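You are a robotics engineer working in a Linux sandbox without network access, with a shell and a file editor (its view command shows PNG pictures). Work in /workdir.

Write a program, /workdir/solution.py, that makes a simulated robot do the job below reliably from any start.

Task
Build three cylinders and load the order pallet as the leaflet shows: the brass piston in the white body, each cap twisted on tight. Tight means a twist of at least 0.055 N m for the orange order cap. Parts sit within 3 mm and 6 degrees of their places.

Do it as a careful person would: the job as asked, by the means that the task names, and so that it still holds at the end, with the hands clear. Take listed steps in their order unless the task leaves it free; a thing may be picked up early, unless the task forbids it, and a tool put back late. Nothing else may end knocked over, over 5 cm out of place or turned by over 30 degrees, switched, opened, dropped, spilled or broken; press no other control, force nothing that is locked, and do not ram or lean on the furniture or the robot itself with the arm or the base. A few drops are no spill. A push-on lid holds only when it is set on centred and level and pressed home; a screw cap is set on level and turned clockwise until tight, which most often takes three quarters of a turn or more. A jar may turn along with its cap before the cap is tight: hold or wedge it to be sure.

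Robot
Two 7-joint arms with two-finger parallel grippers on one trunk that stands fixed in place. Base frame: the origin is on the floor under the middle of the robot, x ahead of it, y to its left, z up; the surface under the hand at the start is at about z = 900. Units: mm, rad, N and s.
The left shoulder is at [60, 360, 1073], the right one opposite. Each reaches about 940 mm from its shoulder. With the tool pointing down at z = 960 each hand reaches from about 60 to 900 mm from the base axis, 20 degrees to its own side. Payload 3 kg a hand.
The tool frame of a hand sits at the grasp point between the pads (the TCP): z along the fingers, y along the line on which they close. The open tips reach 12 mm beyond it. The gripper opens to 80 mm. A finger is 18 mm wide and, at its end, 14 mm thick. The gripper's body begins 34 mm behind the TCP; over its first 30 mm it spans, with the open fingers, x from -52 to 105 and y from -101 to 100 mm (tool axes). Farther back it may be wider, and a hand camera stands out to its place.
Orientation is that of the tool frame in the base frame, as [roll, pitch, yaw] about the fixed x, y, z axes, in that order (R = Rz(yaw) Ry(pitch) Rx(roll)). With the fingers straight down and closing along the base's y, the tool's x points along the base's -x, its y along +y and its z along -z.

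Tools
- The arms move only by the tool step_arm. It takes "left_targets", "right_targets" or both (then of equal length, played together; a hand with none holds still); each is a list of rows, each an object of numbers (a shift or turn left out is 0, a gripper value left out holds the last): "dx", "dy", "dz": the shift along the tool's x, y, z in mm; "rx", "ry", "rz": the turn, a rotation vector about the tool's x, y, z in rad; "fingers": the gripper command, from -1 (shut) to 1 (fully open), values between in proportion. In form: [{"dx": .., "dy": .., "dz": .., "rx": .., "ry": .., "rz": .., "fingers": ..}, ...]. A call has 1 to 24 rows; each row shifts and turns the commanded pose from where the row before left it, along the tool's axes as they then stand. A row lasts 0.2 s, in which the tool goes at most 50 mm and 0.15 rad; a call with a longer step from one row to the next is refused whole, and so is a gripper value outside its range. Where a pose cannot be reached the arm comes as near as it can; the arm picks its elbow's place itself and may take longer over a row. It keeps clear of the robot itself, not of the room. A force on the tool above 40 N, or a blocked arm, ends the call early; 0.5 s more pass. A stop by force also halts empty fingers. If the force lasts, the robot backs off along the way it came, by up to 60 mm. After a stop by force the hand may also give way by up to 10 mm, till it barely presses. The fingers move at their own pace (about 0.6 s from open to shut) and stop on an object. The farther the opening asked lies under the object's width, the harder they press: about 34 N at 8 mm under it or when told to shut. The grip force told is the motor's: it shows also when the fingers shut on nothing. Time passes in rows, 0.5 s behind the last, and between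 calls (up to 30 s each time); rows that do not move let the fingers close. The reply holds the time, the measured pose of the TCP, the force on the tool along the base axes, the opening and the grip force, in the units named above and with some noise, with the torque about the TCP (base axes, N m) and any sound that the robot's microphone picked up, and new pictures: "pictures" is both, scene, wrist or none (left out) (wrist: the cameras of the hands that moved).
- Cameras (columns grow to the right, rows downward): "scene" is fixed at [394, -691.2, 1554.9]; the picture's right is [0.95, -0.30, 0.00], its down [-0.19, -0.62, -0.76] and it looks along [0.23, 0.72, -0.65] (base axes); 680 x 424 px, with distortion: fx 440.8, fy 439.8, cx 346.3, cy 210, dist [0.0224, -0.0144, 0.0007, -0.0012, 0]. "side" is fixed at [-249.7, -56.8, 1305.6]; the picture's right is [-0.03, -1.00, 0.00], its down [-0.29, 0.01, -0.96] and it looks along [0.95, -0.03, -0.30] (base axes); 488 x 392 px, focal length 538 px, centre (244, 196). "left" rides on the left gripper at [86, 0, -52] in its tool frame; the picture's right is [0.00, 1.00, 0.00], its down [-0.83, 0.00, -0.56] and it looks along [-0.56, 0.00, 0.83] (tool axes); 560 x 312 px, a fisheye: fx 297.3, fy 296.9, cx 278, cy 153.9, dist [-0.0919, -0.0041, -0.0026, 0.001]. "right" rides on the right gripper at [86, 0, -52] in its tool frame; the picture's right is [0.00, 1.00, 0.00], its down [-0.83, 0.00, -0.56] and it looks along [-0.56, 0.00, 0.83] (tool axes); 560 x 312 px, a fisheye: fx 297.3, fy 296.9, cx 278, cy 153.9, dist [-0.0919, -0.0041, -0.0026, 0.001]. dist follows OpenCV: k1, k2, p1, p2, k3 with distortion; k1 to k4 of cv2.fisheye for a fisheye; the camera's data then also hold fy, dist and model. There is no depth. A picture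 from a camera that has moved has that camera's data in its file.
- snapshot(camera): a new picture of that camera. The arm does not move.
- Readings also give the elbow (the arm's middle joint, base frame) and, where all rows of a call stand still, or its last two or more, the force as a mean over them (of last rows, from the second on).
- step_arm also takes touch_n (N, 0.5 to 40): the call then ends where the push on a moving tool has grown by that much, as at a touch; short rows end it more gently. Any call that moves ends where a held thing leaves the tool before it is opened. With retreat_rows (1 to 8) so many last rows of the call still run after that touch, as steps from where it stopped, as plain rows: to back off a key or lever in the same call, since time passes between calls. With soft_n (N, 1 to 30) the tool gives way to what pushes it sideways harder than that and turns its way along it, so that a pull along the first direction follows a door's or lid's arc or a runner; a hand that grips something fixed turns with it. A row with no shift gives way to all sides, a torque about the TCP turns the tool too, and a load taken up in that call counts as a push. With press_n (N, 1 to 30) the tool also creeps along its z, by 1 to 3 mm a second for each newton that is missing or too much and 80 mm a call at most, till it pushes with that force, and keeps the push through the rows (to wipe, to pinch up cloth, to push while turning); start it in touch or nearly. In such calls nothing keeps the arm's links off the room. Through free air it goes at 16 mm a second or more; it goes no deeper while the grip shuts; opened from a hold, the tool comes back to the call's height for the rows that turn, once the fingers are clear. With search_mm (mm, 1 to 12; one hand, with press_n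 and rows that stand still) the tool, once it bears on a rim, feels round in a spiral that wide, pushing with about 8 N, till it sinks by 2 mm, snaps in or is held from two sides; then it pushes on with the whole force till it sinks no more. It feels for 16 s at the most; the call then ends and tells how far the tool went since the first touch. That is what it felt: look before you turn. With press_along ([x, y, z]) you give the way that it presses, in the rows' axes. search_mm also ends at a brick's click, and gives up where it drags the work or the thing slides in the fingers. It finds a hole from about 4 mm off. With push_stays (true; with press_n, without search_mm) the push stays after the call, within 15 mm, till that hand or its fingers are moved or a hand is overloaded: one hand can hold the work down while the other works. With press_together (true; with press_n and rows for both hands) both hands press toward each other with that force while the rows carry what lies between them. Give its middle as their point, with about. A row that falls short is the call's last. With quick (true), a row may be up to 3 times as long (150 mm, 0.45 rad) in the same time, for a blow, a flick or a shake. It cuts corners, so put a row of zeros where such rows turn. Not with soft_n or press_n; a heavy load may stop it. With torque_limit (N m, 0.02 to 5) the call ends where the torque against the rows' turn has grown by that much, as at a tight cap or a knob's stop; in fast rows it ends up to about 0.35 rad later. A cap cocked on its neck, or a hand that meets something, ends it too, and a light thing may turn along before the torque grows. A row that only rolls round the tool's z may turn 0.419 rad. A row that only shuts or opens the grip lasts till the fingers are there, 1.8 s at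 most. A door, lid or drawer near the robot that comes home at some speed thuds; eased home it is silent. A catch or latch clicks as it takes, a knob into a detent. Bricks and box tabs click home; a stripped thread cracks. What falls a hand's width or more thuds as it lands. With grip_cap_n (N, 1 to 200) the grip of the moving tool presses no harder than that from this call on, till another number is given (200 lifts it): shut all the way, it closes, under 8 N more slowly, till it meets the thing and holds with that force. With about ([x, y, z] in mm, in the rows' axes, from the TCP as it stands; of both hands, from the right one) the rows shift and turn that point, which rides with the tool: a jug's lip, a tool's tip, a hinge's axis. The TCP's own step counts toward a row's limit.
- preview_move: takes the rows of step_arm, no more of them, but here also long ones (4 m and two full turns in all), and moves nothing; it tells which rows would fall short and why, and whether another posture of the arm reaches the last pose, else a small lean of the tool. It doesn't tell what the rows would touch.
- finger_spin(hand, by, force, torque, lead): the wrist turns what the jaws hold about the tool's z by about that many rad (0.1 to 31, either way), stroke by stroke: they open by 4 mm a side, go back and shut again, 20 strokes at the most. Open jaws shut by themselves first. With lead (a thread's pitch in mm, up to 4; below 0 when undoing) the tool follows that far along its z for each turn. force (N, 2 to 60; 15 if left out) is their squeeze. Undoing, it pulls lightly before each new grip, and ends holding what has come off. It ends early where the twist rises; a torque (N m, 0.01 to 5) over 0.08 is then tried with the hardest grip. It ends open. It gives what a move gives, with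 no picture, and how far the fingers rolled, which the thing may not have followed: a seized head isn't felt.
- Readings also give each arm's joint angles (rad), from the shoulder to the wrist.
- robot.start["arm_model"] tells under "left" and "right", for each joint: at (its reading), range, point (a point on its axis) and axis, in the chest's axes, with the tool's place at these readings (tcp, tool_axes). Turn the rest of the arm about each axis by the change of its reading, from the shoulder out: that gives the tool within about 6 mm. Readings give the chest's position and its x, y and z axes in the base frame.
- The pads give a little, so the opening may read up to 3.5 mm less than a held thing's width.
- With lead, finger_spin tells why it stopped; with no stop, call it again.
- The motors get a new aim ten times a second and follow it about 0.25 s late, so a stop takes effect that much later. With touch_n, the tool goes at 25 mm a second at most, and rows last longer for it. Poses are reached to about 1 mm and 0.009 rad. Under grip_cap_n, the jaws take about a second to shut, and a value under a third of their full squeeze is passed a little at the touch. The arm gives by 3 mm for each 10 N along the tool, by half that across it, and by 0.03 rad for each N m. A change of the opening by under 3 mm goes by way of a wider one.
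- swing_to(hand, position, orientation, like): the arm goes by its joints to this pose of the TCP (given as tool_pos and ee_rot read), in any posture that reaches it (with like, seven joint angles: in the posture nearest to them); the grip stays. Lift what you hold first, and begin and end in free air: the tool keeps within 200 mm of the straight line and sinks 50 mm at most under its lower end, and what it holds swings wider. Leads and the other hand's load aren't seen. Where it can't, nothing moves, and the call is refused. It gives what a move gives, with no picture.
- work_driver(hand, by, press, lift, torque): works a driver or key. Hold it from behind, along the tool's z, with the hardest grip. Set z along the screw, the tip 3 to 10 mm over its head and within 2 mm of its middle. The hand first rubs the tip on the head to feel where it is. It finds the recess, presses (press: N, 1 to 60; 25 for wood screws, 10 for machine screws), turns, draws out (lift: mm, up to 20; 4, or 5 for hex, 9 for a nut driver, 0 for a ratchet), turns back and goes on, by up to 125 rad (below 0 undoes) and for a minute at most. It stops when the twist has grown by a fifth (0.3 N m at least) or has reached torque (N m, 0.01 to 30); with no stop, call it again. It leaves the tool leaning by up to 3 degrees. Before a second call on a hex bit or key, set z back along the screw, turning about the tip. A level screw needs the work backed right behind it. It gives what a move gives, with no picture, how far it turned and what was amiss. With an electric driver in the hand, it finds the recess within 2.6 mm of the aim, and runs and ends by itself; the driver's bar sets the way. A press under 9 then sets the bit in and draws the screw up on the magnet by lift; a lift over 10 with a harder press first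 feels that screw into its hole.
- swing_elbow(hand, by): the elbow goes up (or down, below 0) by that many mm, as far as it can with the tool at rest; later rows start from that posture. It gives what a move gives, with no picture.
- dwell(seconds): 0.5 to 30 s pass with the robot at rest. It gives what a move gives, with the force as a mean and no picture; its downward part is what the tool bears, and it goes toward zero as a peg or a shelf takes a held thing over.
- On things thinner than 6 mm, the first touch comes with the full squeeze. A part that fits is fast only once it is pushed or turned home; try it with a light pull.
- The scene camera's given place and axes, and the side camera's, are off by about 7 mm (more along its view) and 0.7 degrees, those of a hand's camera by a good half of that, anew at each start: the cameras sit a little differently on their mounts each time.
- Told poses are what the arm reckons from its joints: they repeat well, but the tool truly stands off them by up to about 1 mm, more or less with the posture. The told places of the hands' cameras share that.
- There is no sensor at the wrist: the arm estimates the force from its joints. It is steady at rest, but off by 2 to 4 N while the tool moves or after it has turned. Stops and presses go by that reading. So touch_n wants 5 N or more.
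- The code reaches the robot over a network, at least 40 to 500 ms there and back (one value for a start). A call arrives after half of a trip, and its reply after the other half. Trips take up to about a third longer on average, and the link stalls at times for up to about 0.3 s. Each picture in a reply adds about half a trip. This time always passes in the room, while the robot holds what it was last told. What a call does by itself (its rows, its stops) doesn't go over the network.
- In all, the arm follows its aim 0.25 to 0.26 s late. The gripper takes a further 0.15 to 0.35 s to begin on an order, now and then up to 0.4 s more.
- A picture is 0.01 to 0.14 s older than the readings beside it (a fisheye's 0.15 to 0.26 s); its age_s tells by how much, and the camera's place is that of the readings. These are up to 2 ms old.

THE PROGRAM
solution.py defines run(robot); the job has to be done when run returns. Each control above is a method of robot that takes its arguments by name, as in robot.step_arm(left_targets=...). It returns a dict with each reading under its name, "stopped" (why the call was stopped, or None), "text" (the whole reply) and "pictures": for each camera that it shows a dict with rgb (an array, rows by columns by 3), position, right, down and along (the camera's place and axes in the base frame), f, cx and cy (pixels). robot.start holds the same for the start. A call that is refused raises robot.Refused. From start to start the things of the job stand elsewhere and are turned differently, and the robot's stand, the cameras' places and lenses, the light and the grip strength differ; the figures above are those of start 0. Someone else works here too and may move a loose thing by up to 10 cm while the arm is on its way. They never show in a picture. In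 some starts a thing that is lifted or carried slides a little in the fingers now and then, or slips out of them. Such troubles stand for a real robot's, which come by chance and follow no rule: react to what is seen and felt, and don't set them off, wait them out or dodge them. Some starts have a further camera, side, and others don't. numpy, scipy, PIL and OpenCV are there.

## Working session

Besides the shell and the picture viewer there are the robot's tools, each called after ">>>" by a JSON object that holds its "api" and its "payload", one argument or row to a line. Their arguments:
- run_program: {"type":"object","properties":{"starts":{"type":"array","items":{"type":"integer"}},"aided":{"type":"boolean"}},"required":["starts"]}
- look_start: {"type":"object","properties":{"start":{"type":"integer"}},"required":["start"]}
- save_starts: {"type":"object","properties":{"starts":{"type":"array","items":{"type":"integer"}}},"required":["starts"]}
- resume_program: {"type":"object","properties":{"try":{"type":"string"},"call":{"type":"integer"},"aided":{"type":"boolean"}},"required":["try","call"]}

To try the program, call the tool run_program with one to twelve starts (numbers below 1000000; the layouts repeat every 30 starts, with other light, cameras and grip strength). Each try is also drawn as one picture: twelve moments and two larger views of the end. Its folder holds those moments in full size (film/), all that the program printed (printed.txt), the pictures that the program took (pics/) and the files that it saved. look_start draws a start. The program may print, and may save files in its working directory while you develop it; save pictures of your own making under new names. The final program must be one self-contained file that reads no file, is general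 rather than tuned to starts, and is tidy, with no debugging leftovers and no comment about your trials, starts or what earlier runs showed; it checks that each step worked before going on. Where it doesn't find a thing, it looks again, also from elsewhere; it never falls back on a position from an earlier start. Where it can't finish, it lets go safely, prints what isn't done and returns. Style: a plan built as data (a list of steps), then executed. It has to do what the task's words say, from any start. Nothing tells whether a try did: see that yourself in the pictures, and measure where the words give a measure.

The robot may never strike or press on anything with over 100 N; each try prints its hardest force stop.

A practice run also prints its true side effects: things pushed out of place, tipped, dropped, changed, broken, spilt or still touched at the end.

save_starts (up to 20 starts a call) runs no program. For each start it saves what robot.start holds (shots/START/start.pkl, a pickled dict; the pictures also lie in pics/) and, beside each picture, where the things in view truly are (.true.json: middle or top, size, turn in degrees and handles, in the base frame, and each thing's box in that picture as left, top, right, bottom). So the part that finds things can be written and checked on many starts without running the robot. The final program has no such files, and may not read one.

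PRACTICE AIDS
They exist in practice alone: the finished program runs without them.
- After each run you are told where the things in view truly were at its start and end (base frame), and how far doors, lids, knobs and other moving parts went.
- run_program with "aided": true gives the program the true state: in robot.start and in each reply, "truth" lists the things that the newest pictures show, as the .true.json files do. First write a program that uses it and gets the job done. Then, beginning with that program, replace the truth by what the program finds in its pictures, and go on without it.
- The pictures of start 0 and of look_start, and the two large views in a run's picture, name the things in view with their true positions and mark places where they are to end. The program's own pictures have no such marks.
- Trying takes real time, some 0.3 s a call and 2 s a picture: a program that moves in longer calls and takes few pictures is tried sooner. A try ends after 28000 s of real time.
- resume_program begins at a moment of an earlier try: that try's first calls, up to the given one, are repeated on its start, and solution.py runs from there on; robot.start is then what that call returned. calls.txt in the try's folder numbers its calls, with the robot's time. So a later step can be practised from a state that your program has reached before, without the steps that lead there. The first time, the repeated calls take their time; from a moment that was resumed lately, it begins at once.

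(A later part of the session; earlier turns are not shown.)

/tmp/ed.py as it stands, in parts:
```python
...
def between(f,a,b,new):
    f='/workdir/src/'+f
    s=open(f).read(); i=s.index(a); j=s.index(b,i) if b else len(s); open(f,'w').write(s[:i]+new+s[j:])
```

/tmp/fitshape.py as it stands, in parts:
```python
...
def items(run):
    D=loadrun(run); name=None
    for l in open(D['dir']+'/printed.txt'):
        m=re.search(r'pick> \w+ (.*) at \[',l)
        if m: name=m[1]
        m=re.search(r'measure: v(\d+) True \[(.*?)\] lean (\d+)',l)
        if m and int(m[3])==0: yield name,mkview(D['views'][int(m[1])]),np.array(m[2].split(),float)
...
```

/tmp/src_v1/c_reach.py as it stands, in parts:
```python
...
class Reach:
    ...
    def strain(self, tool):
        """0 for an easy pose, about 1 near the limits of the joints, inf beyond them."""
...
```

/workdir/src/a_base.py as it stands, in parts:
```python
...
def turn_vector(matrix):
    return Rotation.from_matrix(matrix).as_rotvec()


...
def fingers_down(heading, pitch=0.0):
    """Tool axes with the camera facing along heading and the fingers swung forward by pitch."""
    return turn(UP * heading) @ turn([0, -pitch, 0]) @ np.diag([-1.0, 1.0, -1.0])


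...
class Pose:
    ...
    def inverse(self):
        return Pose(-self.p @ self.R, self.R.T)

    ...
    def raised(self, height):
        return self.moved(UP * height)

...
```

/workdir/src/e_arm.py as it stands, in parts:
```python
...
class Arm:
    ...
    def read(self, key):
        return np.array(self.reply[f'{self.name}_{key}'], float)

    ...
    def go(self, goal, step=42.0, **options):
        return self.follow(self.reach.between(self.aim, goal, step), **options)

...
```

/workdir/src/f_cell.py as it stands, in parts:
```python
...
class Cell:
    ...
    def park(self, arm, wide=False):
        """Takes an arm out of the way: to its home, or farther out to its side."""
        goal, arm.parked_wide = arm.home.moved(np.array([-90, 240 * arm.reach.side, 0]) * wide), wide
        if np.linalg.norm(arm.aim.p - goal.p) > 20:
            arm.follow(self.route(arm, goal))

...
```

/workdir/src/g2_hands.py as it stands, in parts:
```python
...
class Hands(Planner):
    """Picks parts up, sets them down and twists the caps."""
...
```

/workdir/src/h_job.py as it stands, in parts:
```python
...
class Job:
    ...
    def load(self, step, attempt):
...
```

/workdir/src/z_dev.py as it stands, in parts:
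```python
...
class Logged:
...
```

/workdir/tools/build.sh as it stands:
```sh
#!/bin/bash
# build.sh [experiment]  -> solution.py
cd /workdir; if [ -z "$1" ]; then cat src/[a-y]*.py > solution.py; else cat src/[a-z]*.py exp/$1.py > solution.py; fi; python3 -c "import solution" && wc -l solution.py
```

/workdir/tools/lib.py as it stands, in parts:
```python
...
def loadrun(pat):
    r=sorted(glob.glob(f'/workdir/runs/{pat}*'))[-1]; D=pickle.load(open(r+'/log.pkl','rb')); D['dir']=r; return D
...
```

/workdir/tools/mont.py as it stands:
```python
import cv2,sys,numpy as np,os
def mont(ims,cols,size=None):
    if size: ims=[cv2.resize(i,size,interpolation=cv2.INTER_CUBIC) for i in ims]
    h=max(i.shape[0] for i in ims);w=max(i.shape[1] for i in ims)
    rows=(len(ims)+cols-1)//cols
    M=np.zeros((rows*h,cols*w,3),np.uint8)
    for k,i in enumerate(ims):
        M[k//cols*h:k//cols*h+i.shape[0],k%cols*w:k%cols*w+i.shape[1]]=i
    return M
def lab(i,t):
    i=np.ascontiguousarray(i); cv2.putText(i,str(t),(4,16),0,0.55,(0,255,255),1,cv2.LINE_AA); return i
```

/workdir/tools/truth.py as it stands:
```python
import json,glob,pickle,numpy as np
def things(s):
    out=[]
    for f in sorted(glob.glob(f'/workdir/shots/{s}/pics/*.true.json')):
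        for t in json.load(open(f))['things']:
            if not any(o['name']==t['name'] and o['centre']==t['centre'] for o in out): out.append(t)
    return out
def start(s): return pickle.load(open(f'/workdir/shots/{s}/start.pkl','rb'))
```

```bash
cd /workdir && cat src/h_job.py src/z_dev.py exp/full.py tools/lib.py tools/ed.py tools/hov.py; ls runs
```

```text
# ---------------------------------------------------------------- the job

@dataclass(frozen=True)
class Step:
    action: str
    part: str
    pocket: str = ''

    def __str__(self):
        return f'{self.action} the {self.part}' + (f' ({self.pocket} pocket)' if self.pocket else '')


CYLINDERS = {'blue': 'red piston', 'white': 'brass piston', 'green': 'red piston'}
PLAN = [
    Step('find', 'pallet'),
    Step('calibrate', 'cameras'),
    Step('survey', 'table'),
    *(Step('load', f'{colour} body', colour) for colour in CYLINDERS),
    *(Step('load', piston, colour) for colour, piston in CYLINDERS.items()),
    *(Step('load', 'spring', colour) for colour in CYLINDERS),
    *(Step(action, 'cap', colour) for colour in CYLINDERS for action in ('load', 'tighten')),
    Step('load', 'data carrier', 'carrier'),
]
NEEDED = Counter(step.part for step in PLAN if step.action == 'load')
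ATTEMPTS = 8


class Job:
    """Carries out the plan.  Each action tells whether its step is done, or raises a Setback."""

    def __init__(self, robot):
        self.cell = Hands(robot)

    def find(self, step, attempt):
        self.cell.find_pallet()
        return True

    def calibrate(self, step, attempt):
        self.cell.set_up()
        return True

    def survey(self, step, attempt):
        self.cell.survey(NEEDED)
        return True

    def load(self, step, attempt):
        cell = self.cell
        if attempt and cell.missing(NEEDED)[step.part] and cell.confirm(step.part, step.pocket):
            return True
        parts = [part for part in cell.loose if part.name == step.part]
        direct = cheapest([NO_GRASP, *(cell.direct_grasp(part, step.pocket) for part in parts)])
        relay = cheapest([NO_GRASP, *(cell.relay_grasp(part) for part in parts if direct.cost > 6)])
        if relay.cost + 2 < direct.cost:
            cell.pick(relay)
            cell.put_down(step.pocket)
            return False
        if direct is NO_GRASP:
            cell.survey(NEEDED)
            raise Setback(f'no {step.part} is in sight and in reach')
        cell.pick(direct)
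        if not cell.confirm(step.part, step.pocket, cell.place(step.pocket)):
            raise Setback(f'the {step.part} is not in its place')
        return True

    def tighten(self, step, attempt):
        return self.cell.tighten(step.pocket, min(25, LOCKING_PRESS + attempt))

    def free_hand(self):
        """Sets down what the hand holds, or else just opens it, and lifts it clear."""
        cell, arm = self.cell, self.cell.active
        if cell.holds():
            cell.put_down()
        elif arm is not None:
            cell.held = None
            arm.grip(arm.opening + 10)
            arm.go(arm.tool.at_height(max(arm.tool.p[2], cell.table + CARRY_HEIGHT)))

    def recover(self, setback):
        """Gets the hand empty and clear, and finds again what was lost."""
        cell = self.cell
        near = cell.active.tool.p if cell.active else None
        if isinstance(setback, Gone):
            near = setback.part.pose.p
            cell.loose.remove(setback.part)
        self.free_hand()
        if cell.fixtures:
            cell.recheck_pallet()
            if cell.missing(NEEDED):
                cell.seek(NEEDED, near)

    def persist(self, step):
        """Tries a step until it has worked; tells whether it did."""
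        setback = None
        for attempt in range(ATTEMPTS):
            try:
                if setback is not None:
                    self.recover(setback)
                setback = None
                if getattr(self, step.action)(step, attempt):
                    return True
            except Setback as trouble:
                setback = trouble
                print(f'setback, {step}: {setback}')
        return False

    def carry_out(self):
        """Goes through the plan; a step is left out if one that it builds on has failed."""
        undone = []
        for step in PLAN:
            if any(other.pocket in ('', step.pocket) for other in undone) or not self.persist(step):
                undone.append(step)
        for arm in self.cell.arms:
            self.cell.park(arm)
        print('not done: ' + '; '.join(map(str, undone)) if undone else 'done')


def run(robot):
    Job(robot).carry_out()

# ---- development only
import pickle, time, sys
np.set_printoptions(precision=2, suppress=True, linewidth=170)
class Logged:
    def __init__(s, robot):
        s.r = robot; s.start = robot.start; s.Refused = robot.Refused; s.log = []; s.last = robot.start
        for h in ('left','right'):
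            if h not in s.start['pictures']: s.start['pictures'][h]=robot.snapshot(camera=h)['pictures'][h]
    def __getattr__(s, name):
        def call(**k):
            r = getattr(s.r, name)(**k)
            if 'clock' in r and 'left_tool_pos' in r: s.last = r
            e = {a: b for a, b in r.items() if a != 'pictures'}
            e['pictures'] = {c: {a: b for a, b in p.items() if a != 'rgb'} for c, p in (r.get('pictures') or {}).items()}
            s.log.append((name, k, e))
            if r.get('stopped') and 'changed by as much' not in r['stopped'] and 'torque grew' not in r['stopped']: print('   #%d stopped: %s' % (len(s.log), r['stopped'][:110]))
            return r
        return call
VIEWS = []
_view = Arm.view
def _logged_view(self, picture):
    v = _view(self, picture)
    f = sys._getframe(2); names = []
    while f and len(names) < 3: names.append(f.f_code.co_name); f = f.f_back
    v.index = len(VIEWS)
    VIEWS.append(dict(png=cv2.imencode('.png', picture['rgb'])[1], pic={a: b for a, b in picture.items() if a != 'rgb'}, arm=self.name, mount=self.mount.copy(), shift=self.shift.copy(),
                      tool=(self.tool.p, self.tool.R), opening=self.opening, tag=names, call=len(self.robot.log), balance=self.balance, truth=self.robot.last.get('truth')))
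    return v
Arm.view = _logged_view
def dump(robot, **extra):
    pickle.dump(dict(log=robot.log, views=VIEWS, **extra), open('log.pkl', 'wb'))
    print('\n' * 3000)
def _truth(robot):
    T=robot.last.get('truth') or []; return (T['things'] if isinstance(T,dict) else T)
def _near(robot,p,r=25):
    return ' | '.join('%s %s y%d t%d z%s'%(t['name'].split()[0],[int(v) for v in t['centre'][:2]],t['yaw'],t['tilt'],[int(v) for v in t['foot_top_z']]) for t in _truth(robot) if t['size'][0]<45 and gap(t['centre'],p)<r)
def trace(cls,name,after=None,before=None):
    f=getattr(cls,name)
    def g(s,*a,**k):
        R=s.robot
        if before: print('#%d t%.0f %s>'%(len(R.log),R.last['clock'],name),before(s,*a,**k))
        try: r=f(s,*a,**k)
        except Setback as e:
            print('#%d   %s raised %s'%(len(R.log),name,str(e)[:80])); raise
        if after: print('#%d   %s:'%(len(R.log),name),after(s,r,*a,**k))
        return r
    setattr(cls,name,g)
STATE=[]
def _snap(s,tag,v,**k):
    P=lambda t:(t.name,t.pose.p,t.pose.R)
    STATE.append(dict(tag=tag,v=v,pallet=P(s.pallet),stacks={a:[P(t) for t in b] for a,b in s.stacks.items()},loose=[P(t) for t in s.loose],held=s.held and P(s.held),easel=P(s.easel),fixtures=[(t.shape is PARTS_TRAY,t.shape is BODY_TRAY,t.pose.p,t.pose.R) for t in s.fixtures],table=s.table,**k)); return ''
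def _tl(s,t): return 'h%d p%.2f'%(math.degrees(wrap(t.heading-s.site.heading)),-t.R[2,0])
def _held(s): return 'held %s ax %s sh%.2f'%(s.held.pose.p,s.held.pose.axis[:2]*57.3,s.held.score)
def _pl(s,L): return [(p.name,round(float(p.score),2),*map(int,s.site.local(p.middle)[:2]))+(('L%d'%math.degrees(p.pose.lean),) if p.fallen else ()) for p in L]
trace(Cell,'set_up',lambda s,r:[(a.name,a.mount[:3],np.degrees(a.mount[3:]),a.shift) for a in s.workers]+[s.pallet.pose.p])
trace(Cell,'survey',lambda s,r,n:str(_pl(s,s.loose))+' missing %s'%dict(s.missing(n))+_snap(s,'survey',len(VIEWS)))
trace(Cell,'seek',lambda s,r,*a:str(_pl(s,s.loose[-1:]))+_snap(s,'seek',len(VIEWS)))
trace(Hands,'pick',lambda s,r,g:'w%.1f '%g.arm.opening+_held(s),lambda s,g:'%s %s at %s cost %.1f %s open %.0f'%(g.arm.name,g.part.name,s.site.local(g.part.pose.p),g.cost,_tl(s,g.part.pose@g.grip),g.opening))
trace(Hands,'measure',lambda s,r,p,v,rad:'v%d %s %s lean %.0f %s  T %s'%(v[-1].index,r,p.pose.p,math.degrees(p.pose.lean),getattr(p,'fits',''),_near(s.robot,p.pose.p))+_snap(s,'measure',v[-1].index,part=(p.name,p.pose.p,p.pose.R)))
trace(Hands,'measure_held',lambda s,r,v:'v%d '%v.index+_held(s)+' free %s w%.1f'%(s.held.free.p,s.active.opening))
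trace(Hands,'measure_mouth',lambda s,r,k,v,*b:'v%d pallet %s %.2f sh%.2f dz%.1f'%(v.index,s.pallet.pose.p,math.degrees(s.pallet.pose.heading),s.pallet.score,s.pallet.free)+(' body %s sh%.2f'%(s.pallet.pose.local(s.stacks[k][0].pose.p)[:2]-POCKETS[k],s.stacks[k][0].score) if s.stacks[k] else '')+' '+_tl(s,v.tool)+_snap(s,'mouth',v.index,pocket=k))
trace(Hands,'place',lambda s,r,k:'v%d T %s'%(r.index,_near(s.robot,s.mouth(k))))
trace(Hands,'evidence',lambda s,r,p,k,v:'v%d %s %.2f'%(v.index,p.name,r)+_snap(s,'evidence',v.index,pocket=k,name=p.name))
trace(Hands,'put_down',lambda s,r,*a:'%s'%_pl(s,s.loose[-1:]))
trace(Hands,'grip_cap',lambda s,r,k:'%s stroke %.1f raised %.1f w%.1f %s z %.1f'%(r[0].name,r[1],r[2],r[0].opening,_tl(s,r[0].tool),r[0].tool.p[2]))
trace(Hands,'tighten',lambda s,r,k,p:'%s T %s'%(r,_near(s.robot,s.mouth(k))))
trace(Arm,'feel_down',lambda s,r,g,*a,**k:'short %.1f err %s F %s'%(r,(s.tool.R.T@(s.tool([0,0,24])-g([0,0,24])))[:2],s.read('contact_force')))
trace(Arm,'twist',lambda s,r,a,p,t:'%.2f/%.2f %s press %d z %.1f F %s'%(r[0],a,r[1],p,s.tool.p[2],s.read('contact_force')))
_rows=Arm.rows
def rows(s,r,**k):
    x=_rows(s,r,**k)
    if 'search_mm' in k: print('#%d   SEARCH'%len(s.robot.log),[l[:70] for l in s.reply['text'].split('\n') if not l.startswith(('left','right','chest','clock'))])
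    if k.get('press_n')==1: print('#%d   eased z %.1f F %s'%(len(s.robot.log),s.tool.p[2],s.read('contact_force')))
    return x
Arm.rows=rows
def run(robot):
    import traceback
    robot=Logged(robot); job=Job(robot)
    try: job.carry_out()
    except Exception: print(traceback.format_exc())
    print('END t',robot.last['clock'],len(robot.log))
    c=job.cell
    dump(robot,site=c.site and (c.site.p,c.site.R),state=STATE)
import sys,glob,os,time,pickle,json; sys.path.insert(0,'/workdir/tools')
from truth import things,start
from mont import mont,lab
exec(''.join(open(f).read() for f in sorted(glob.glob('/workdir/src/[a-y]*.py'))))
np.set_printoptions(precision=2,suppress=True,linewidth=170)
def loadpic(f):
    f=f[:-4] if f.endswith('.png') else f
    d=json.load(open(f+'.json')); d['rgb']=cv2.imread(f+'.png')[...,::-1].copy(); return d
def canvas(view,k=3):
    im=np.clip(view.rgb[...,::-1]*(150/max(60,np.percentile(view.rgb,80))),0,255).astype(np.uint8)
    return cv2.resize(im,None,fx=k,fy=k,interpolation=cv2.INTER_CUBIC)
def draw(im,view,shape,pose,k=3,col=(255,0,255),blockers=()):
    for tone,P,T in visible_edges(shape,pose,view,blockers)[0]:
        for q in view.project(pose(P)): cv2.circle(im,tuple(int(round(v)) for v in (q+.5)*k-.5),1,col,-1)
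def crop(im,view,p,r,k=3):
    q=((view.project(np.asarray(p))+.5)*k).astype(int); return cv2.getRectSubPix(im,(2*r,2*r),tuple(map(float,q)))[::-1,::-1].copy()
def truepallet(s):
    s%=30
    p=[t for t in things(s) if t['name']=='order pallet']
    p=p[0] if p else {'centre':{13:(653,-136),15:(583,-136)}[s],'yaw':135}
    return flat(*p['centre'][:2],940.7,math.radians(p['yaw']+180))
def loadrun(pat):
    r=sorted(glob.glob(f'/workdir/runs/{pat}*'))[-1]; D=pickle.load(open(r+'/log.pkl','rb')); D['dir']=r; return D
def mkview(e):
    p=dict(e['pic']); p['rgb']=cv2.imdecode(e['png'],1); v=View(p,e.get('balance'))
    v.told=v.told.moved(-e['shift']); v.camera=v.told.nudged(e['mount']); v.tool=Pose(*e['tool']); v.blockers.append(Fingers(v.tool,e['opening'])); v.e=e
    return v
def calls(D,a,b,h=None):
    for i,(n,k,r) in enumerate(D['log'][a-1:b],a):
        hh=h or ('left' if 'left_targets' in k else 'right')
        if hh+'_tool_pos' not in r: print(i,n); continue
        print(i,n[:5],hh[0],len(k.get(hh+'_targets',[])),{x:y for x,y in k.items() if 'targets' not in x and y!='none'},'t%.1f'%r['clock'],r[hh+'_tool_pos'],r[hh+'_contact_force'],r[hh+'_ft_torque'][2],r[hh+'_gripper_width'],r[hh+'_grip_force'],(r['stopped'] or '')[:18])
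NAMES={'blue':'blue body','white':'white body','green':'green body','data':'data carrier','brass':'brass piston','red':'red piston','black':'spring','orange':'cap'}
def tl(x): return (x['things'] if isinstance(x,dict) else x) or []
def mkcell(D):
    c=Cell.__new__(Cell); c.site=Pose(*D['site']); c.table=c.site.p[2]; c.pallet=Thing(PALLET,c.site.raised(PALLET_HEIGHT)); c.easel=Thing(EASEL,c.site@flat(130,35,0)); c.trays=[];c.fixtures=[];c.loose=[];c.loaded=[]; return c
class FakeRobot:
    def __init__(s,n): s.start=start(n%30)
def simcell(s):
    """A Hands with the true layout of start s."""
    c=Hands(FakeRobot(s)); c.workers=c.arms; P=truepallet(s).at_height(941); c.set_pallet(P); c.site=P.at_height(900)
    T=things(s%30); g=lambda n:([t for t in T if t['name']==n]+[None])[0]
    def frame(n,u,v):
        t=g(n); 
        if not t: return c.site@flat(u,v,0)
        h=math.radians(t['yaw']+90); h=P.heading+wrap(2*(h-P.heading))/2
        return flat(*t['centre'][:2],900,h)
    c.easel=Thing(EASEL,frame('order leaflet',236,40)@flat(-96.5,0,0))
    c.trays=[Thing(PARTS_TRAY,frame('order parts tray',10,-206)),Thing(BODY_TRAY,frame('order body tray',10,168))]
    c.fixtures=c.trays+[Thing(KEY_SET,frame('hex key set',117,54))]
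    for t in T:
        if t['size'][0]<45:
            n=NAMES[t['name'].split()[0]]; sh=KINDS[n].shape
            pose=flat(*t['centre'][:2],t['foot_top_z'][0])
            if t['tilt']>45: pose=resting(sh,pose.p,spokes(12)[1])
            c.loose.append(Thing(sh,pose,n))
    if gap(c.arms[1].reach.shoulder,P.p)>800: c.workers=c.arms[:1]
    return c
def statecell(D,st):
    c=Hands.__new__(Hands); T=lambda t:Thing(KINDS[t[0]].shape,Pose(t[1],t[2]),t[0])
    c.site=Pose(*D['site']); c.table=st['table']; c.pallet=Thing(PALLET,Pose(*st['pallet'][1:])); c.easel=Thing(EASEL,Pose(*st['easel'][1:]))
    c.fixtures=[Thing(PARTS_TRAY if a else BODY_TRAY if b else KEY_SET,Pose(p,R)) for a,b,p,R in st['fixtures']]; c.trays=[t for t in c.fixtures if t.shape is not KEY_SET]
    c.loose=[T(t) for t in st['loose']]; c.stacks={k:[T(t) for t in v] for k,v in st['stacks'].items()}; c.held=st['held'] and T(st['held']); return c
def stateat(D,v,tag=None):
    L=[s for s in D['state'] if s['v']<=v and (tag is None or s['tag']==tag)]; return L[-1]
def sub(f,a,b,n=1):
    f='/workdir/src/'+f
    s=open(f).read(); assert s.count(a)>=1,(f,a); open(f,'w').write(s.replace(a,b) if n==0 else s.replace(a,b,n))
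def between(f,a,b,new):
    f='/workdir/src/'+f
    s=open(f).read(); i=s.index(a); j=s.index(b,i) if b else len(s); open(f,'w').write(s[:i]+new+s[j:])
# hov.py RUN v1 v2 ... : overlay of the state on logged views
exec(open('/workdir/tools/lib.py').read())
ims=[]; k=int(os.environ.get('K',4)); R=int(os.environ.get('R',250))
for a in sys.argv[1:]:
    if 'start' in a: D=loadrun(a); continue
    i=int(a); v=mkview(D['views'][i]); st=stateat(D,i); c=statecell(D,st); im=canvas(v,k); B=[]; at=v.tool([0,0,25])
    if st['v']==i and st['tag']=='measure':
        n,p,Rm=st['part']; draw(im,v,KINDS[n].shape,Pose(p,Rm),k,(0,255,255)); at=p
    elif c.held and st['v']==i:
        H=Thing(c.held.shape,v.tool@c.held.pose); B=[H]; draw(im,v,H.shape,H.pose,k,(0,255,255))
    draw(im,v,PALLET,c.pallet.pose,k,(0,255,0),B+c.loaded)
    if st.get('pocket') and c.stacks[st['pocket']]: b=c.stacks[st['pocket']][0]; draw(im,v,b.shape,b.pose,k,(255,0,255),B+[c.pallet])
    for t in c.fixtures: draw(im,v,t.shape,t.pose,k,(255,255,0),B+[c.pallet])
    ims.append(lab(crop(im,v,at,R,k),i) if R else lab(im,i))
cv2.imwrite('/tmp/a.png',mont(ims,int(os.environ.get('N',3))))
003_start16
004_start0
005_start0
006_start0
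007_start0
008_start0
009_start0
010_start0
011_start0
012_start0
013_start3
014_start0
014_start3
015_start0
015_start3
016_start0
017_start0
018_start15
018_start16
018_start19
018_start2
018_start26
018_start27
018_start7
018_start8
```

```bash
cd /workdir && grep -v '^$' runs/018_start2/printed.txt | grep -n -i -E 'setback|pick>|stopped|survey|set_up' | cut -c1-260 | head -60
```

```text
3:#14   set_up: [('left', array([ 0.86,  5.15, -8.22]), array([0.56, 0.48, 0.47]), array([0., 0., 0.])), array([359.02, 466.54, 941.8 ])]
4:#20   survey: [('spring', 0.97, -95, -149), ('cap', 0.96, 178, -251), ('red piston', 0.96, 119, -234), ('brass piston', 0.95, 77, -279), ('cap', 0.94, -35, -140), ('cap', 0.94, -11, -202), ('spring', 0.94, -93, -82), ('spring', 0.93, 114, -165), ('data carri
5:#20 t47 pick> left blue body at [ 44.3  174.01   3.9 ] cost 0.9 h0 p-0.10 open 54
20:#31 t75 pick> left white body at [-31.92 294.69   0.  ] cost 0.4 h0 p-0.00 open 54
35:#42 t95 pick> left green body at [119.2  300.41   0.  ] cost 0.0 h-10 p-0.00 open 54
55:#56 t119 pick> left red piston at [ 119.59 -234.3     0.  ] cost 0.6 h-70 p-0.10 open 21
70:#67 t141 pick> left brass piston at [  77.08 -279.4     3.9 ] cost 0.0 h0 p-0.00 open 21
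90:#81 t163 pick> left red piston at [-92.4  -0.5   0. ] cost 3.5 h-10 p-0.39 open 21
105:#92 t181 pick> left spring at [ 114.9 -165.6    0. ] cost 1.3 h9 p0.10 open 28
120:#104 t204 pick> left spring at [ -95.51 -149.7     0.  ] cost 2.9 h9 p-0.39 open 28
150:#125 t242 pick> right spring at [-93.91 -82.71   0.  ] cost 3.1 h9 p0.10 open 34
152:setback, load the spring (green pocket): the arm did not get there
153:#136 t264 pick> right spring at [-93.91 -82.71   0.  ] cost 3.1 h9 p0.10 open 34
155:setback, load the spring (green pocket): the arm did not get there
156:#147 t287 pick> right spring at [-93.91 -82.71   0.  ] cost 3.1 h9 p0.10 open 34
158:setback, load the spring (green pocket): the arm did not get there
159:#158 t309 pick> right spring at [-93.91 -82.71   0.  ] cost 3.1 h9 p0.10 open 34
161:setback, load the spring (green pocket): the arm did not get there
162:#169 t333 pick> right spring at [-93.91 -82.71   0.  ] cost 3.1 h9 p0.10 open 34
164:setback, load the spring (green pocket): the arm did not get there
165:#180 t356 pick> right spring at [-93.91 -82.71   0.  ] cost 3.1 h9 p0.10 open 34
167:setback, load the spring (green pocket): the arm did not get there
168:#191 t380 pick> right spring at [-93.91 -82.71   0.  ] cost 3.1 h9 p0.10 open 34
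170:setback, load the spring (green pocket): the arm did not get there
171:#202 t403 pick> right spring at [-93.91 -82.71   0.  ] cost 3.1 h9 p0.10 open 34
173:setback, load the spring (green pocket): the arm did not get there
174:#209 t419 pick> left cap at [ -11.01 -202.7     3.9 ] cost 1.0 h-10 p-0.10 open 54
216:#254 t493 pick> left cap at [ 178.7  -251.51    0.  ] cost 0.1 h-120 p-0.00 open 54
240:#279 t542 pick> left data carrier at [-29.6 199.5   3.9] cost 1.5 h0 p-0.00 open 54
```

View /workdir/start0/pics/000_scene.png

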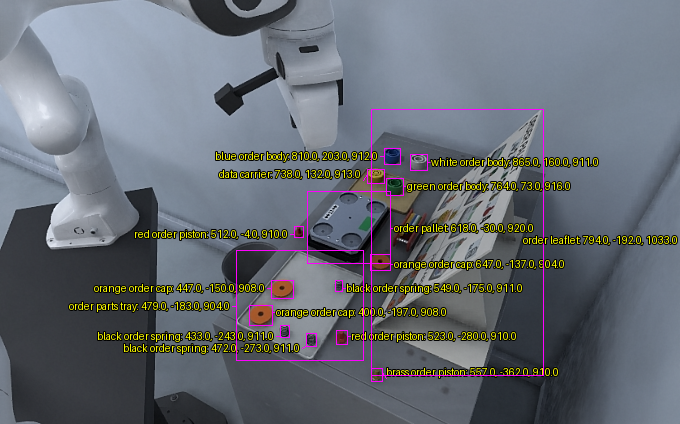

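```bash
cd /workdir && cat > /tmp/q.py <<'E'
exec(open('/workdir/tools/lib.py').read())
D=loadrun('018_start2')
D=pickle.load(open('/workdir/runs/018_start2/log.pkl','rb'))
for i in range(122,140):
    n,k,r=D['log'][i-1]
    h='left' if 'left_targets' in k else 'right' if 'right_targets' in k else k.get('hand','right')
    print(i,n,h,len(k.get(h+'_targets',[])),r.get(h+'_tool_pos'),r.get(h+'_joint angles'),r.get(h+'_elbow'),r.get('stopped'))
    if h=='right': print('    ',[l[:300] for l in r['text'].split('\n') if not l.startswith(('left','right','chest','clock'))])
print(D['log'][125][2]['left_tool_pos'],D['log'][125][2]['left_elbow'])
E
python3 /tmp/q.py; ls runs/018_start2; ls runs/018_start2/film
```

```text
122 step_arm left 5 [398.3, 408.9, 979.6] [-0.696, -0.291, 0.585, 2.546, 0.063, 1.255, -0.284] [70.2, 308.9, 1395.1] None
123 step_arm left 4 [396.5, 408.8, 974.7] [-0.695, -0.286, 0.585, 2.557, 0.061, 1.241, -0.281] [71.1, 310.0, 1396.2] None
124 step_arm left 1 [397.4, 408.2, 974.7] [-0.695, -0.284, 0.586, 2.555, 0.061, 1.241, -0.279] [72.1, 309.9, 1396.0] None
125 step_arm left 3 [396.9, 408.0, 1025.6] [-0.674, -0.374, 0.546, 2.489, 0.079, 1.386, -0.316] [48.1, 296.1, 1393.0] None
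126 step_arm left 8 [309.9, 640.4, 1223.1] [-0.871, -0.576, 0.021, 2.238, 0.012, 1.477, -0.855] [-5.3, 280.1, 1383.1] None
127 step_arm right 22 [286.5, 258.4, 1038.0] [0.82, 0.382, 0.48, 1.693, -0.283, 1.091, 1.253] [159.0, -198.0, 1339.0] None
     []
128 step_arm right 2 [286.3, 258.0, 1096.4] [0.82, 0.337, 0.492, 1.604, -0.25, 1.213, 1.223] [150.0, -207.0, 1347.2] None
     []
129 swing_to right 0 [224.6, 237.7, 1095.6] [0.963, 0.192, 0.393, 1.784, -0.187, 1.148, 1.246] [110.9, -231.1, 1369.0] None
     []
130 step_arm right 7 [225.7, 244.2, 1091.9] [0.969, 0.216, 0.393, 1.761, -0.194, 1.15, 1.251] [115.0, -224.9, 1365.2] None
     []
131 step_arm right 1 [226.0, 243.6, 1095.9] [0.967, 0.215, 0.394, 1.756, -0.192, 1.159, 1.25] [114.0, -224.9, 1365.9] None
     []
132 swing_to right 0 [224.2, 237.7, 1095.6] [0.963, 0.194, 0.394, 1.782, -0.185, 1.15, 1.244] [110.9, -231.1, 1367.9] None
     []
133 step_arm right 1 [224.2, 237.7, 1095.9] [0.963, 0.194, 0.394, 1.782, -0.185, 1.15, 1.244] [111.1, -231.0, 1369.2] None
     []
134 step_arm right 1 [224.2, 237.7, 1095.8] [0.963, 0.194, 0.394, 1.782, -0.185, 1.15, 1.244] [111.1, -231.0, 1369.2] None
     []
135 step_arm right 17 [397.9, -400.3, 1220.5] [0.538, -0.785, -0.442, 2.307, -0.304, 1.569, 0.213] [-68.9, -478.1, 1349.0] None
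     []
136 step_arm left 6 [311.7, 465.5, 1139.6] [-0.742, -0.873, 0.286, 2.587, 0.136, 1.538, -0.585] [-65.0, 213.9, 1337.1] None
137 step_arm left 5 [309.4, 640.2, 1223.1] [-0.859, -0.578, 0.01, 2.239, 0.007, 1.477, -0.85] [-6.9, 281.1, 1383.1] None
138 step_arm right 22 [288.5, 259.3, 1040.1] [1.014, 0.353, 0.251, 1.695, -0.178, 1.068, 1.192] [140.0, -193.1, 1341.9] None
     []
139 step_arm right 2 [287.7, 260.2, 1095.0] [1.012, 0.318, 0.262, 1.602, -0.164, 1.196, 1.176] [134.0, -200.8, 1348.0] None
     []
[309.9, 640.4, 1223.1] [-5.3, 280.1, 1383.1]
calls.txt
film
film.png
log.pkl
pics
printed.txt
solution.py
00_0s.png
01_30s.png
02_64s.png
03_89s.png
04_113s.png
05_150s.png
06_186s.png
07_235s.png
08_293s.png
09_367s.png
10_461s.png
11_563s.png
```

```bash
cd /workdir && cat > /tmp/q.py <<'E'
exec(open('/workdir/tools/lib.py').read())
D=pickle.load(open('/workdir/runs/018_start2/log.pkl','rb'))
for i in (127,130):
    n,k,r=D['log'][i-1]
    print(r['text']); print({a:b for a,b in r.items() if a!='text' and not a.startswith(('left','right'))})
    print(np.array([[x.get(q,0) for q in ('dx','dy','dz','rx','ry','rz')] for x in k['right_targets']]))
E
python3 /tmp/q.py; sed -n 120,135p runs/018_start2/calls.txt | cut -c1-300
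```

```text
clock: 252.0
left_tool_pos: [310.0, 640.0, 1223.2]
left_ee_rot: [3.138, 0.002, 3.14]
left_contact_force: [2.5, 0.8, 0.7]
left_ft_torque: [-0.09, 0.32, -0.25]
left_gripper_width: 23.8
left_grip_force: 0.1
left_joint angles: [-0.871, -0.578, 0.023, 2.239, 0.01, 1.477, -0.855]
left_elbow: [-5.3, 280.1, 1383.1]
right_tool_pos: [286.5, 258.4, 1038.0]
right_ee_rot: [-3.136, 0.084, -2.995]
right_contact_force: [0.6, 0.6, 1.4]
right_ft_torque: [-0.03, 0.01, 0.09]
right_gripper_width: 53.9
right_grip_force: 0.1
right_joint angles: [0.82, 0.382, 0.48, 1.693, -0.283, 1.091, 1.253]
right_elbow: [159.0, -198.0, 1339.0]
right hand out of reach, approached as far as the arm can: row 17 (row 17: the arm would meet the other arm; short by 8.0 mm and 0.0 rad)
right joints allow a turn about the tool's z of: [0.0, -0.873]
chest position: [-0.1, 0.1, 1072.9]
chest axes: [[1.0, 0.0001, 0.0], [-0.0001, 1.0, 0.0], [0.0, 0.0, 1.0]]
{'stopped': None, 'clock': 252.0, 'chest position': [-0.1, 0.1, 1072.9], 'chest axes': [[1.0, 0.0001, 0.0], [-0.0001, 1.0, 0.0], [0.0, 0.0, 1.0]], 'truth': [{'name': 'green order body', 'centre': [392.0, 523.0, 947.0], 'size': [40.0, 40.0, 25.0], 'yaw': 137.0, 'tilt': 0, 'foot_top_z': [934.0, 959.0]}, {'name': 'red order piston', 'centre': [325.0, 408.0, 948.0], 'size': [20.0, 20.0, 21.0], 'yaw': -155.0, 'tilt': 0, 'foot_top_z': [937.0, 958.0]}, {'name': 'black order spring', 'centre': [263.0, 383.0, 907.0], 'size': [15.0, 15.0, 14.0], 'yaw': 97.0, 'tilt': 0, 'foot_top_z': [900.0, 914.0]}, {'name': 'white order body', 'centre': [391.0, 409.0, 946.0], 'size': [40.0, 40.0, 22.0], 'yaw': -104.0, 'tilt': 0, 'foot_top_z': [934.0, 957.0]}, {'name': 'brass order piston', 'centre': [391.0, 410.0, 948.0], 'size': [16.0, 16.0, 21.0], 'yaw': -103.0, 'tilt': 0, 'foot_top_z':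 [937.0, 958.0]}, {'name': 'black order spring', 'centre': [325.0, 407.0, 949.0], 'size': [15.0, 15.0, 14.0], 'yaw': 1.0, 'tilt': 0, 'foot_top_z': [942.0, 956.0]}, {'name': 'blue order body', 'centre': [325.0, 408.0, 947.0], 'size': [40.0, 40.0, 25.0], 'yaw': 178.0, 'tilt': 0, 'foot_top_z': [934.0, 959.0]}, {'name': 'red order piston', 'centre': [392.0, 523.0, 948.0], 'size': [20.0, 20.0, 21.0], 'yaw': 173.0, 'tilt': 0, 'foot_top_z': [937.0, 958.0]}, {'name': 'black order spring', 'centre': [391.0, 409.0, 949.0], 'size': [15.0, 15.0, 14.0], 'yaw': 139.0, 'tilt': 0, 'foot_top_z': [942.0, 956.0]}, {'name': 'data carrier', 'centre': [328.0, 665.0, 913.0], 'size': [40.0, 40.0, 18.0], 'yaw': -90.0, 'tilt': 0, 'foot_top_z': [904.0, 922.0]}, {'name': 'orange order cap', 'centre': [322.0, 326.0, 908.0], 'size': [40.0, 40.0, 8.0], 'yaw': 90.0, 'tilt': 0, 'foot_top_z': [904.0, 912.0]}, {'name': 'orange order cap', 'centre': [347.0, 263.0, 908.0], 'size': [40.0, 40.0, 8.0], 'yaw': 4.0, 'tilt': 0, 'foot_top_z': [904.0, 912.0]}, {'name': 'orange order cap', 'centre': [537.0, 215.0, 904.0], 'size': [40.0, 40.0, 8.0], 'yaw': 125.0, 'tilt': 0, 'foot_top_z': [900.0, 908.0]}, {'name': 'order parts tray', 'centre': [368.0, 260.0, 904.0], 'size': [200.0, 156.0, 9.0], 'yaw': -90.0, 'tilt': 0, 'foot_top_z': [900.0, 909.0]}, {'name': 'order pallet', 'centre': [358.0, 466.0, 920.0], 'size': [122.0, 176.0, 41.0], 'yaw': -180.0, 'tilt': 0, 'foot_top_z': [900.0, 941.0]}, {'name': 'order body tray', 'centre': [368.0, 634.0, 904.0], 'size': [124.0, 156.0, 9.0], 'yaw': -90.0, 'tilt': 0, 'foot_top_z': [900.0, 909.0]}], 'pictures': {'right': {'position': array([ 197.6,  245. , 1082.8]), 'right': array([-0.15,  0.99, -0.01]), 'down': array([0.77, 0.12, 0.63]), 'along': array([ 0.62,  0.09, -0.78]), 'f':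 297.3, 'cx': 278.0, 'cy': 153.9, 'fy': 296.9, 'dist': array([-0.09, -0.  , -0.  ,  0.  ]), 'model': 'fisheye', 'age_s': 0.192}}}
[[ 6.72 39.14 10.97  0.   -0.   -0.01]
 [ 6.44 39.2  10.94  0.   -0.   -0.01]
 [ 6.15 39.26 10.9   0.   -0.   -0.01]
 [ 5.87 39.31 10.87 -0.   -0.   -0.01]
 [ 5.58 39.36 10.84 -0.   -0.   -0.01]
 [ 5.29 39.41 10.82 -0.   -0.   -0.01]
 [ 5.   39.45 10.79 -0.   -0.   -0.01]
 [ 4.72 39.49 10.78 -0.   -0.   -0.01]
 [ 4.43 39.53 10.76 -0.   -0.   -0.01]
 [ 4.14 39.56 10.75 -0.   -0.   -0.01]
 [ 3.85 39.59 10.74 -0.   -0.   -0.01]
 [ 3.56 39.62 10.73 -0.   -0.   -0.01]
 [ 3.27 39.65 10.73 -0.   -0.   -0.01]
 [ 2.98 39.67 10.73 -0.   -0.   -0.01]
 [ 2.69 39.69 10.73 -0.   -0.   -0.01]
 [ 2.4  39.71 10.74 -0.   -0.   -0.01]
 [ 2.11 39.72 10.75 -0.   -0.   -0.01]
 [ 1.82 39.73 10.76 -0.   -0.   -0.01]
 [ 1.53 39.74 10.78 -0.   -0.   -0.01]
 [ 1.24 39.75 10.8  -0.   -0.   -0.01]
 [ 1.06  0.   10.61  0.    0.    0.  ]
 [ 0.    0.    0.    0.    0.    0.  ]]
clock: 254.8
left_tool_pos: [310.1, 640.0, 1223.1]
left_ee_rot: [3.138, 0.002, 3.14]
left_contact_force: [0.9, -0.1, 0.7]
left_ft_torque: [0.0, 0.17, -0.16]
left_gripper_width: 23.8
left_grip_force: 0.1
left_joint angles: [-0.871, -0.578, 0.023, 2.239, 0.01, 1.477, -0.855]
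left_elbow: [-5.3, 280.1, 1383.1]
right_tool_pos: [225.7, 244.2, 1091.9]
right_ee_rot: [-3.138, 0.101, -2.964]
right_contact_force: [-0.2, 0.2, 1.0]
right_ft_torque: [0.12, -0.12, 0.16]
right_gripper_width: 53.9
right_grip_force: 0.0
right_joint angles: [0.969, 0.216, 0.393, 1.761, -0.194, 1.15, 1.251]
right_elbow: [115.0, -224.9, 1365.2]
right hand out of reach, approached as far as the arm can: row 1 (row 1: the arm would meet the other arm; short by 28.0 mm and 0.0 rad)
right joints allow a turn about the tool's z of: [0.0, 0.0]
chest position: [-0.1, 0.2, 1072.9]
chest axes: [[1.0, 0.0, 0.0], [0.0, 1.0, -0.0001], [0.0, 0.0001, 1.0]]
{'stopped': None, 'clock': 254.8, 'chest position': [-0.1, 0.2, 1072.9], 'chest axes': [[1.0, 0.0, 0.0], [0.0, 1.0, -0.0001], [0.0, 0.0001, 1.0]], 'truth': [{'name': 'green order body', 'centre': [392.0, 523.0, 947.0], 'size': [40.0, 40.0, 25.0], 'yaw': 137.0, 'tilt': 0, 'foot_top_z': [934.0, 959.0]}, {'name': 'red order piston', 'centre': [325.0, 408.0, 948.0], 'size': [20.0, 20.0, 21.0], 'yaw': -155.0, 'tilt': 0, 'foot_top_z': [937.0, 958.0]}, {'name': 'black order spring', 'centre': [263.0, 383.0, 907.0], 'size': [15.0, 15.0, 14.0], 'yaw': 97.0, 'tilt': 0, 'foot_top_z': [900.0, 914.0]}, {'name': 'white order body', 'centre': [391.0, 409.0, 946.0], 'size': [40.0, 40.0, 22.0], 'yaw': -104.0, 'tilt': 0, 'foot_top_z': [934.0, 957.0]}, {'name': 'brass order piston', 'centre': [391.0, 410.0, 948.0], 'size': [16.0, 16.0, 21.0], 'yaw': -103.0, 'tilt': 0, 'foot_top_z': [937.0, 958.0]}, {'name': 'black order spring', 'centre': [325.0, 407.0, 949.0], 'size': [15.0, 15.0, 14.0], 'yaw': 1.0, 'tilt': 0, 'foot_top_z': [942.0, 956.0]}, {'name': 'blue order body', 'centre': [325.0, 408.0, 947.0], 'size': [40.0, 40.0, 25.0], 'yaw': 178.0, 'tilt': 0, 'foot_top_z':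 [934.0, 959.0]}, {'name': 'red order piston', 'centre': [392.0, 523.0, 948.0], 'size': [20.0, 20.0, 21.0], 'yaw': 173.0, 'tilt': 0, 'foot_top_z': [937.0, 958.0]}, {'name': 'black order spring', 'centre': [391.0, 409.0, 949.0], 'size': [15.0, 15.0, 14.0], 'yaw': 139.0, 'tilt': 0, 'foot_top_z': [942.0, 956.0]}, {'name': 'data carrier', 'centre': [328.0, 665.0, 913.0], 'size': [40.0, 40.0, 18.0], 'yaw': -90.0, 'tilt': 0, 'foot_top_z': [904.0, 922.0]}, {'name': 'orange order cap', 'centre': [322.0, 326.0, 908.0], 'size': [40.0, 40.0, 8.0], 'yaw': 90.0, 'tilt': 0, 'foot_top_z': [904.0, 912.0]}, {'name': 'orange order cap', 'centre': [347.0, 263.0, 908.0], 'size': [40.0, 40.0, 8.0], 'yaw': 4.0, 'tilt': 0, 'foot_top_z': [904.0, 912.0]}, {'name': 'orange order cap', 'centre': [537.0, 215.0, 904.0], 'size': [40.0, 40.0, 8.0], 'yaw': 125.0, 'tilt': 0, 'foot_top_z': [900.0, 908.0]}, {'name': 'order parts tray', 'centre': [368.0, 260.0, 904.0], 'size': [200.0, 156.0, 9.0], 'yaw': -90.0, 'tilt': 0, 'foot_top_z': [900.0, 909.0]}, {'name': 'order pallet', 'centre': [358.0, 466.0, 920.0], 'size': [122.0, 176.0, 41.0], 'yaw': -180.0, 'tilt': 0, 'foot_top_z': [900.0, 941.0]}, {'name': 'order body tray', 'centre': [368.0, 634.0, 904.0], 'size': [124.0, 156.0, 9.0], 'yaw': -90.0, 'tilt': 0, 'foot_top_z': [900.0, 909.0]}], 'pictures': {'right': {'position': array([ 136.4,  227.5, 1135.1]), 'right': array([-0.18,  0.98, -0.  ]), 'down': array([0.75, 0.14, 0.64]), 'along': array([ 0.63,  0.11, -0.77]), 'f': 297.3, 'cx': 278.0, 'cy': 153.9, 'fy': 296.9, 'dist': array([-0.09, -0.  , -0.  ,  0.  ]), 'model': 'fisheye', 'age_s': 0.167}}}
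[[-11.    27.32  19.15  -0.     0.     0.  ]
 [-11.    27.32  19.15  -0.     0.     0.  ]
 [-11.    27.32  19.15  -0.     0.     0.  ]
 [-11.    27.31  19.15  -0.     0.     0.  ]
 [-11.    27.31  19.15  -0.     0.     0.  ]
 [  1.06   0.    10.61   0.     0.     0.  ]
 [  0.     0.     0.     0.     0.     0.  ]]
120 234.9 s step_arm
121 236.4 s step_arm
122 238.1 s step_arm
123 239.5 s step_arm
124 240.6 s step_arm
125 241.9 s step_arm
126 248.0 s step_arm
127 252.0 s step_arm
128 253.0 s step_arm
129 254.0 s swing_to
130 254.8 s step_arm
131 255.6 s step_arm
132 256.4 s swing_to
133 257.6 s step_arm
134 258.3 s step_arm
135 262.4 s step_arm
```

View /workdir/runs/018_start2/film/08_293s.png

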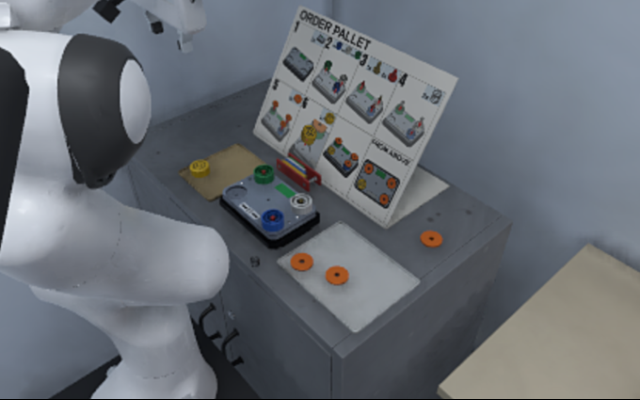

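```bash
cd /workdir && cat /tmp/p1.py; cat > exp/e20.py <<'E'
def run(robot):
    robot=Logged(robot); c=Hands(robot); L,R=c.arms
    def prev(arm,goal,via=()):
        rows=[];a=arm.aim
        for b in (*via,goal):
            s=a.inverse()@b; a=b
            rows.append(dict(zip(('dx','dy','dz','rx','ry','rz'),map(float,(*s.p,*turn_vector(s.R))))))
        r=robot.preview_move(**{arm.name+'_targets':rows})
        return r['text'].replace('\n',' / ')
    c.park(L,True)
    R.go(Pose(np.array([420,200,1050.]),fingers_down(0.8)))
    for p in ([263,383],[263,330],[263,440]):
      for h in range(-60,241,30):
        for pitch in (0,0.25,-0.25):
            g=Pose(np.array([*p,915.]),fingers_down(math.radians(h),pitch))
            via=R.reach.between(R.aim,g.raised(90),200,0.8)
            print('R',p,h,pitch,'%.1f'%R.reach.strain(g),prev(R,g,via)[:330])
    c.park(R,True)
    L.go(Pose(np.array([420,400,1050.]),fingers_down(0)))
    for p in ([263,383],):
      for h in range(-150,151,30):
        for pitch in (0,0.2,-0.2):
            g=Pose(np.array([*p,915.]),fingers_down(math.radians(h),pitch))
            via=L.reach.between(L.aim,g.raised(90),200,0.8)
            print('L',p,h,pitch,'%.1f'%L.reach.strain(g),prev(L,g,via)[:400])
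    print('\n'*3000)
E
tools/build.sh e20
```

```text
exec(open('/workdir/tools/lib.py').read())
for s in map(int,sys.argv[1:]):
    c=simcell(s); c.active=c.workers[0]; out=[]; t0=time.time()
    for st in PLAN[3:]:
        if st.action=='tighten':
            a,tool,k=c.best_stroke(st.pocket); 
            if k<1.9 or abs(tool.R[2,0])>.01: out.append(f'tw {st.pocket} {a.name[0]} {k:.1f} p{-tool.R[2,0]:.1f}')
            continue
        if st.action!='load': continue
        parts=[p for p in c.loose if p.name==st.part]; kind=KINDS[st.part]
        if parts:
            g=min((c.direct_grasp(p,st.pocket) for p in parts),key=lambda g:g.cost)
            if g.cost>6:
                r=min((c.relay_grasp(p) for p in parts),key=lambda g:g.cost)
                out.append(f'{st.part} {[c.site.local(p.pose.p)[:2].round() for p in parts]} direct {g.cost:.1f} RELAY {r.cost:.1f}'+(f' {r.arm.name[0]} p{-(r.part.pose@r.grip).R[2,0]:.1f}' if r.arm else ' NONE'))
                if r.cost+2<g.cost: g=r
            elif g.cost>3: out.append(f'{st.part} {g.cost:.1f} p{-g.grip.R[2,0]:.1f}')
            c.loose.remove(g.part or parts[0]); c.active=g.arm or c.active
        else: out.append(st.part+' unseen')
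        c.stacks[st.pocket].append(c.seated(st.part,st.pocket))
    print(s,'%.0fs'%(time.time()-t0),out,flush=True)
1814 solution.py
```

>>> {"api": "run_program", "payload": {
  "starts": [2]
}}

```text
start 2: the program ran to its end; ended at 18 s after 136 calls; force stops 0; side effects: none; picture: runs/019_start2/film.png
truly, at the start (base frame, mm): green order body middle [476.0, 767.0, 912.0], turned 123.0 degrees; red order piston middle [477.0, 232.0, 910.0], turned 152.0 degrees; black order spring middle [263.0, 383.0, 907.0], turned 97.0 degrees; white order body middle [326.0, 760.0, 911.0], turned -103.0 degrees; brass order piston middle [435.0, 187.0, 914.0], turned -102.0 degrees; black order spring middle [473.0, 301.0, 907.0], turned 166.0 degrees; blue order body middle [401.0, 640.0, 916.0], turned 164.0 degrees; red order piston middle [265.0, 466.0, 910.0], turned 158.0 degrees; black order spring middle [262.0, 317.0, 907.0], turned 153.0 degrees; data carrier middle [328.0, 665.0, 913.0], turned -90.0 degrees; orange order cap middle [322.0, 326.0, 908.0], turned 90.0 degrees; orange order cap middle [347.0, 263.0, 908.0], turned 4.0 degrees; orange order cap middle [537.0, 215.0, 904.0], turned 125.0 degrees; order pallet middle [358.0, 466.0, 920.0], turned -180.0 degrees; hex key set middle [475.0, 520.0, 914.0], turned -90.0 degrees; order body tray middle [368.0, 634.0, 904.0], turned -90.0 degrees
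truly, at the end (base frame, mm): green order body middle [476.0, 767.0, 912.0], turned 123.0 degrees; red order piston middle [477.0, 232.0, 910.0], turned 152.0 degrees; black order spring middle [263.0, 383.0, 907.0], turned 97.0 degrees; white order body middle [326.0, 760.0, 911.0], turned -103.0 degrees; brass order piston middle [435.0, 187.0, 914.0], turned -102.0 degrees; black order spring middle [473.0, 301.0, 907.0], turned 166.0 degrees; blue order body middle [401.0, 640.0, 916.0], turned 164.0 degrees; red order piston middle [265.0, 466.0, 910.0], turned 158.0 degrees; black order spring middle [262.0, 317.0, 907.0], turned 153.0 degrees; data carrier middle [328.0, 665.0, 913.0], turned -90.0 degrees; orange order cap middle [322.0, 326.0, 908.0], turned 90.0 degrees; orange order cap middle [347.0, 263.0, 908.0], turned 4.0 degrees; orange order cap middle [537.0, 215.0, 904.0], turned 125.0 degrees; order pallet middle [358.0, 466.0, 920.0], turned -180.0 degrees; hex key set middle [475.0, 520.0, 914.0], turned -90.0 degrees; order leaflet middle [591.0, 500.0, 1033.0], turned -90.0 degrees
```

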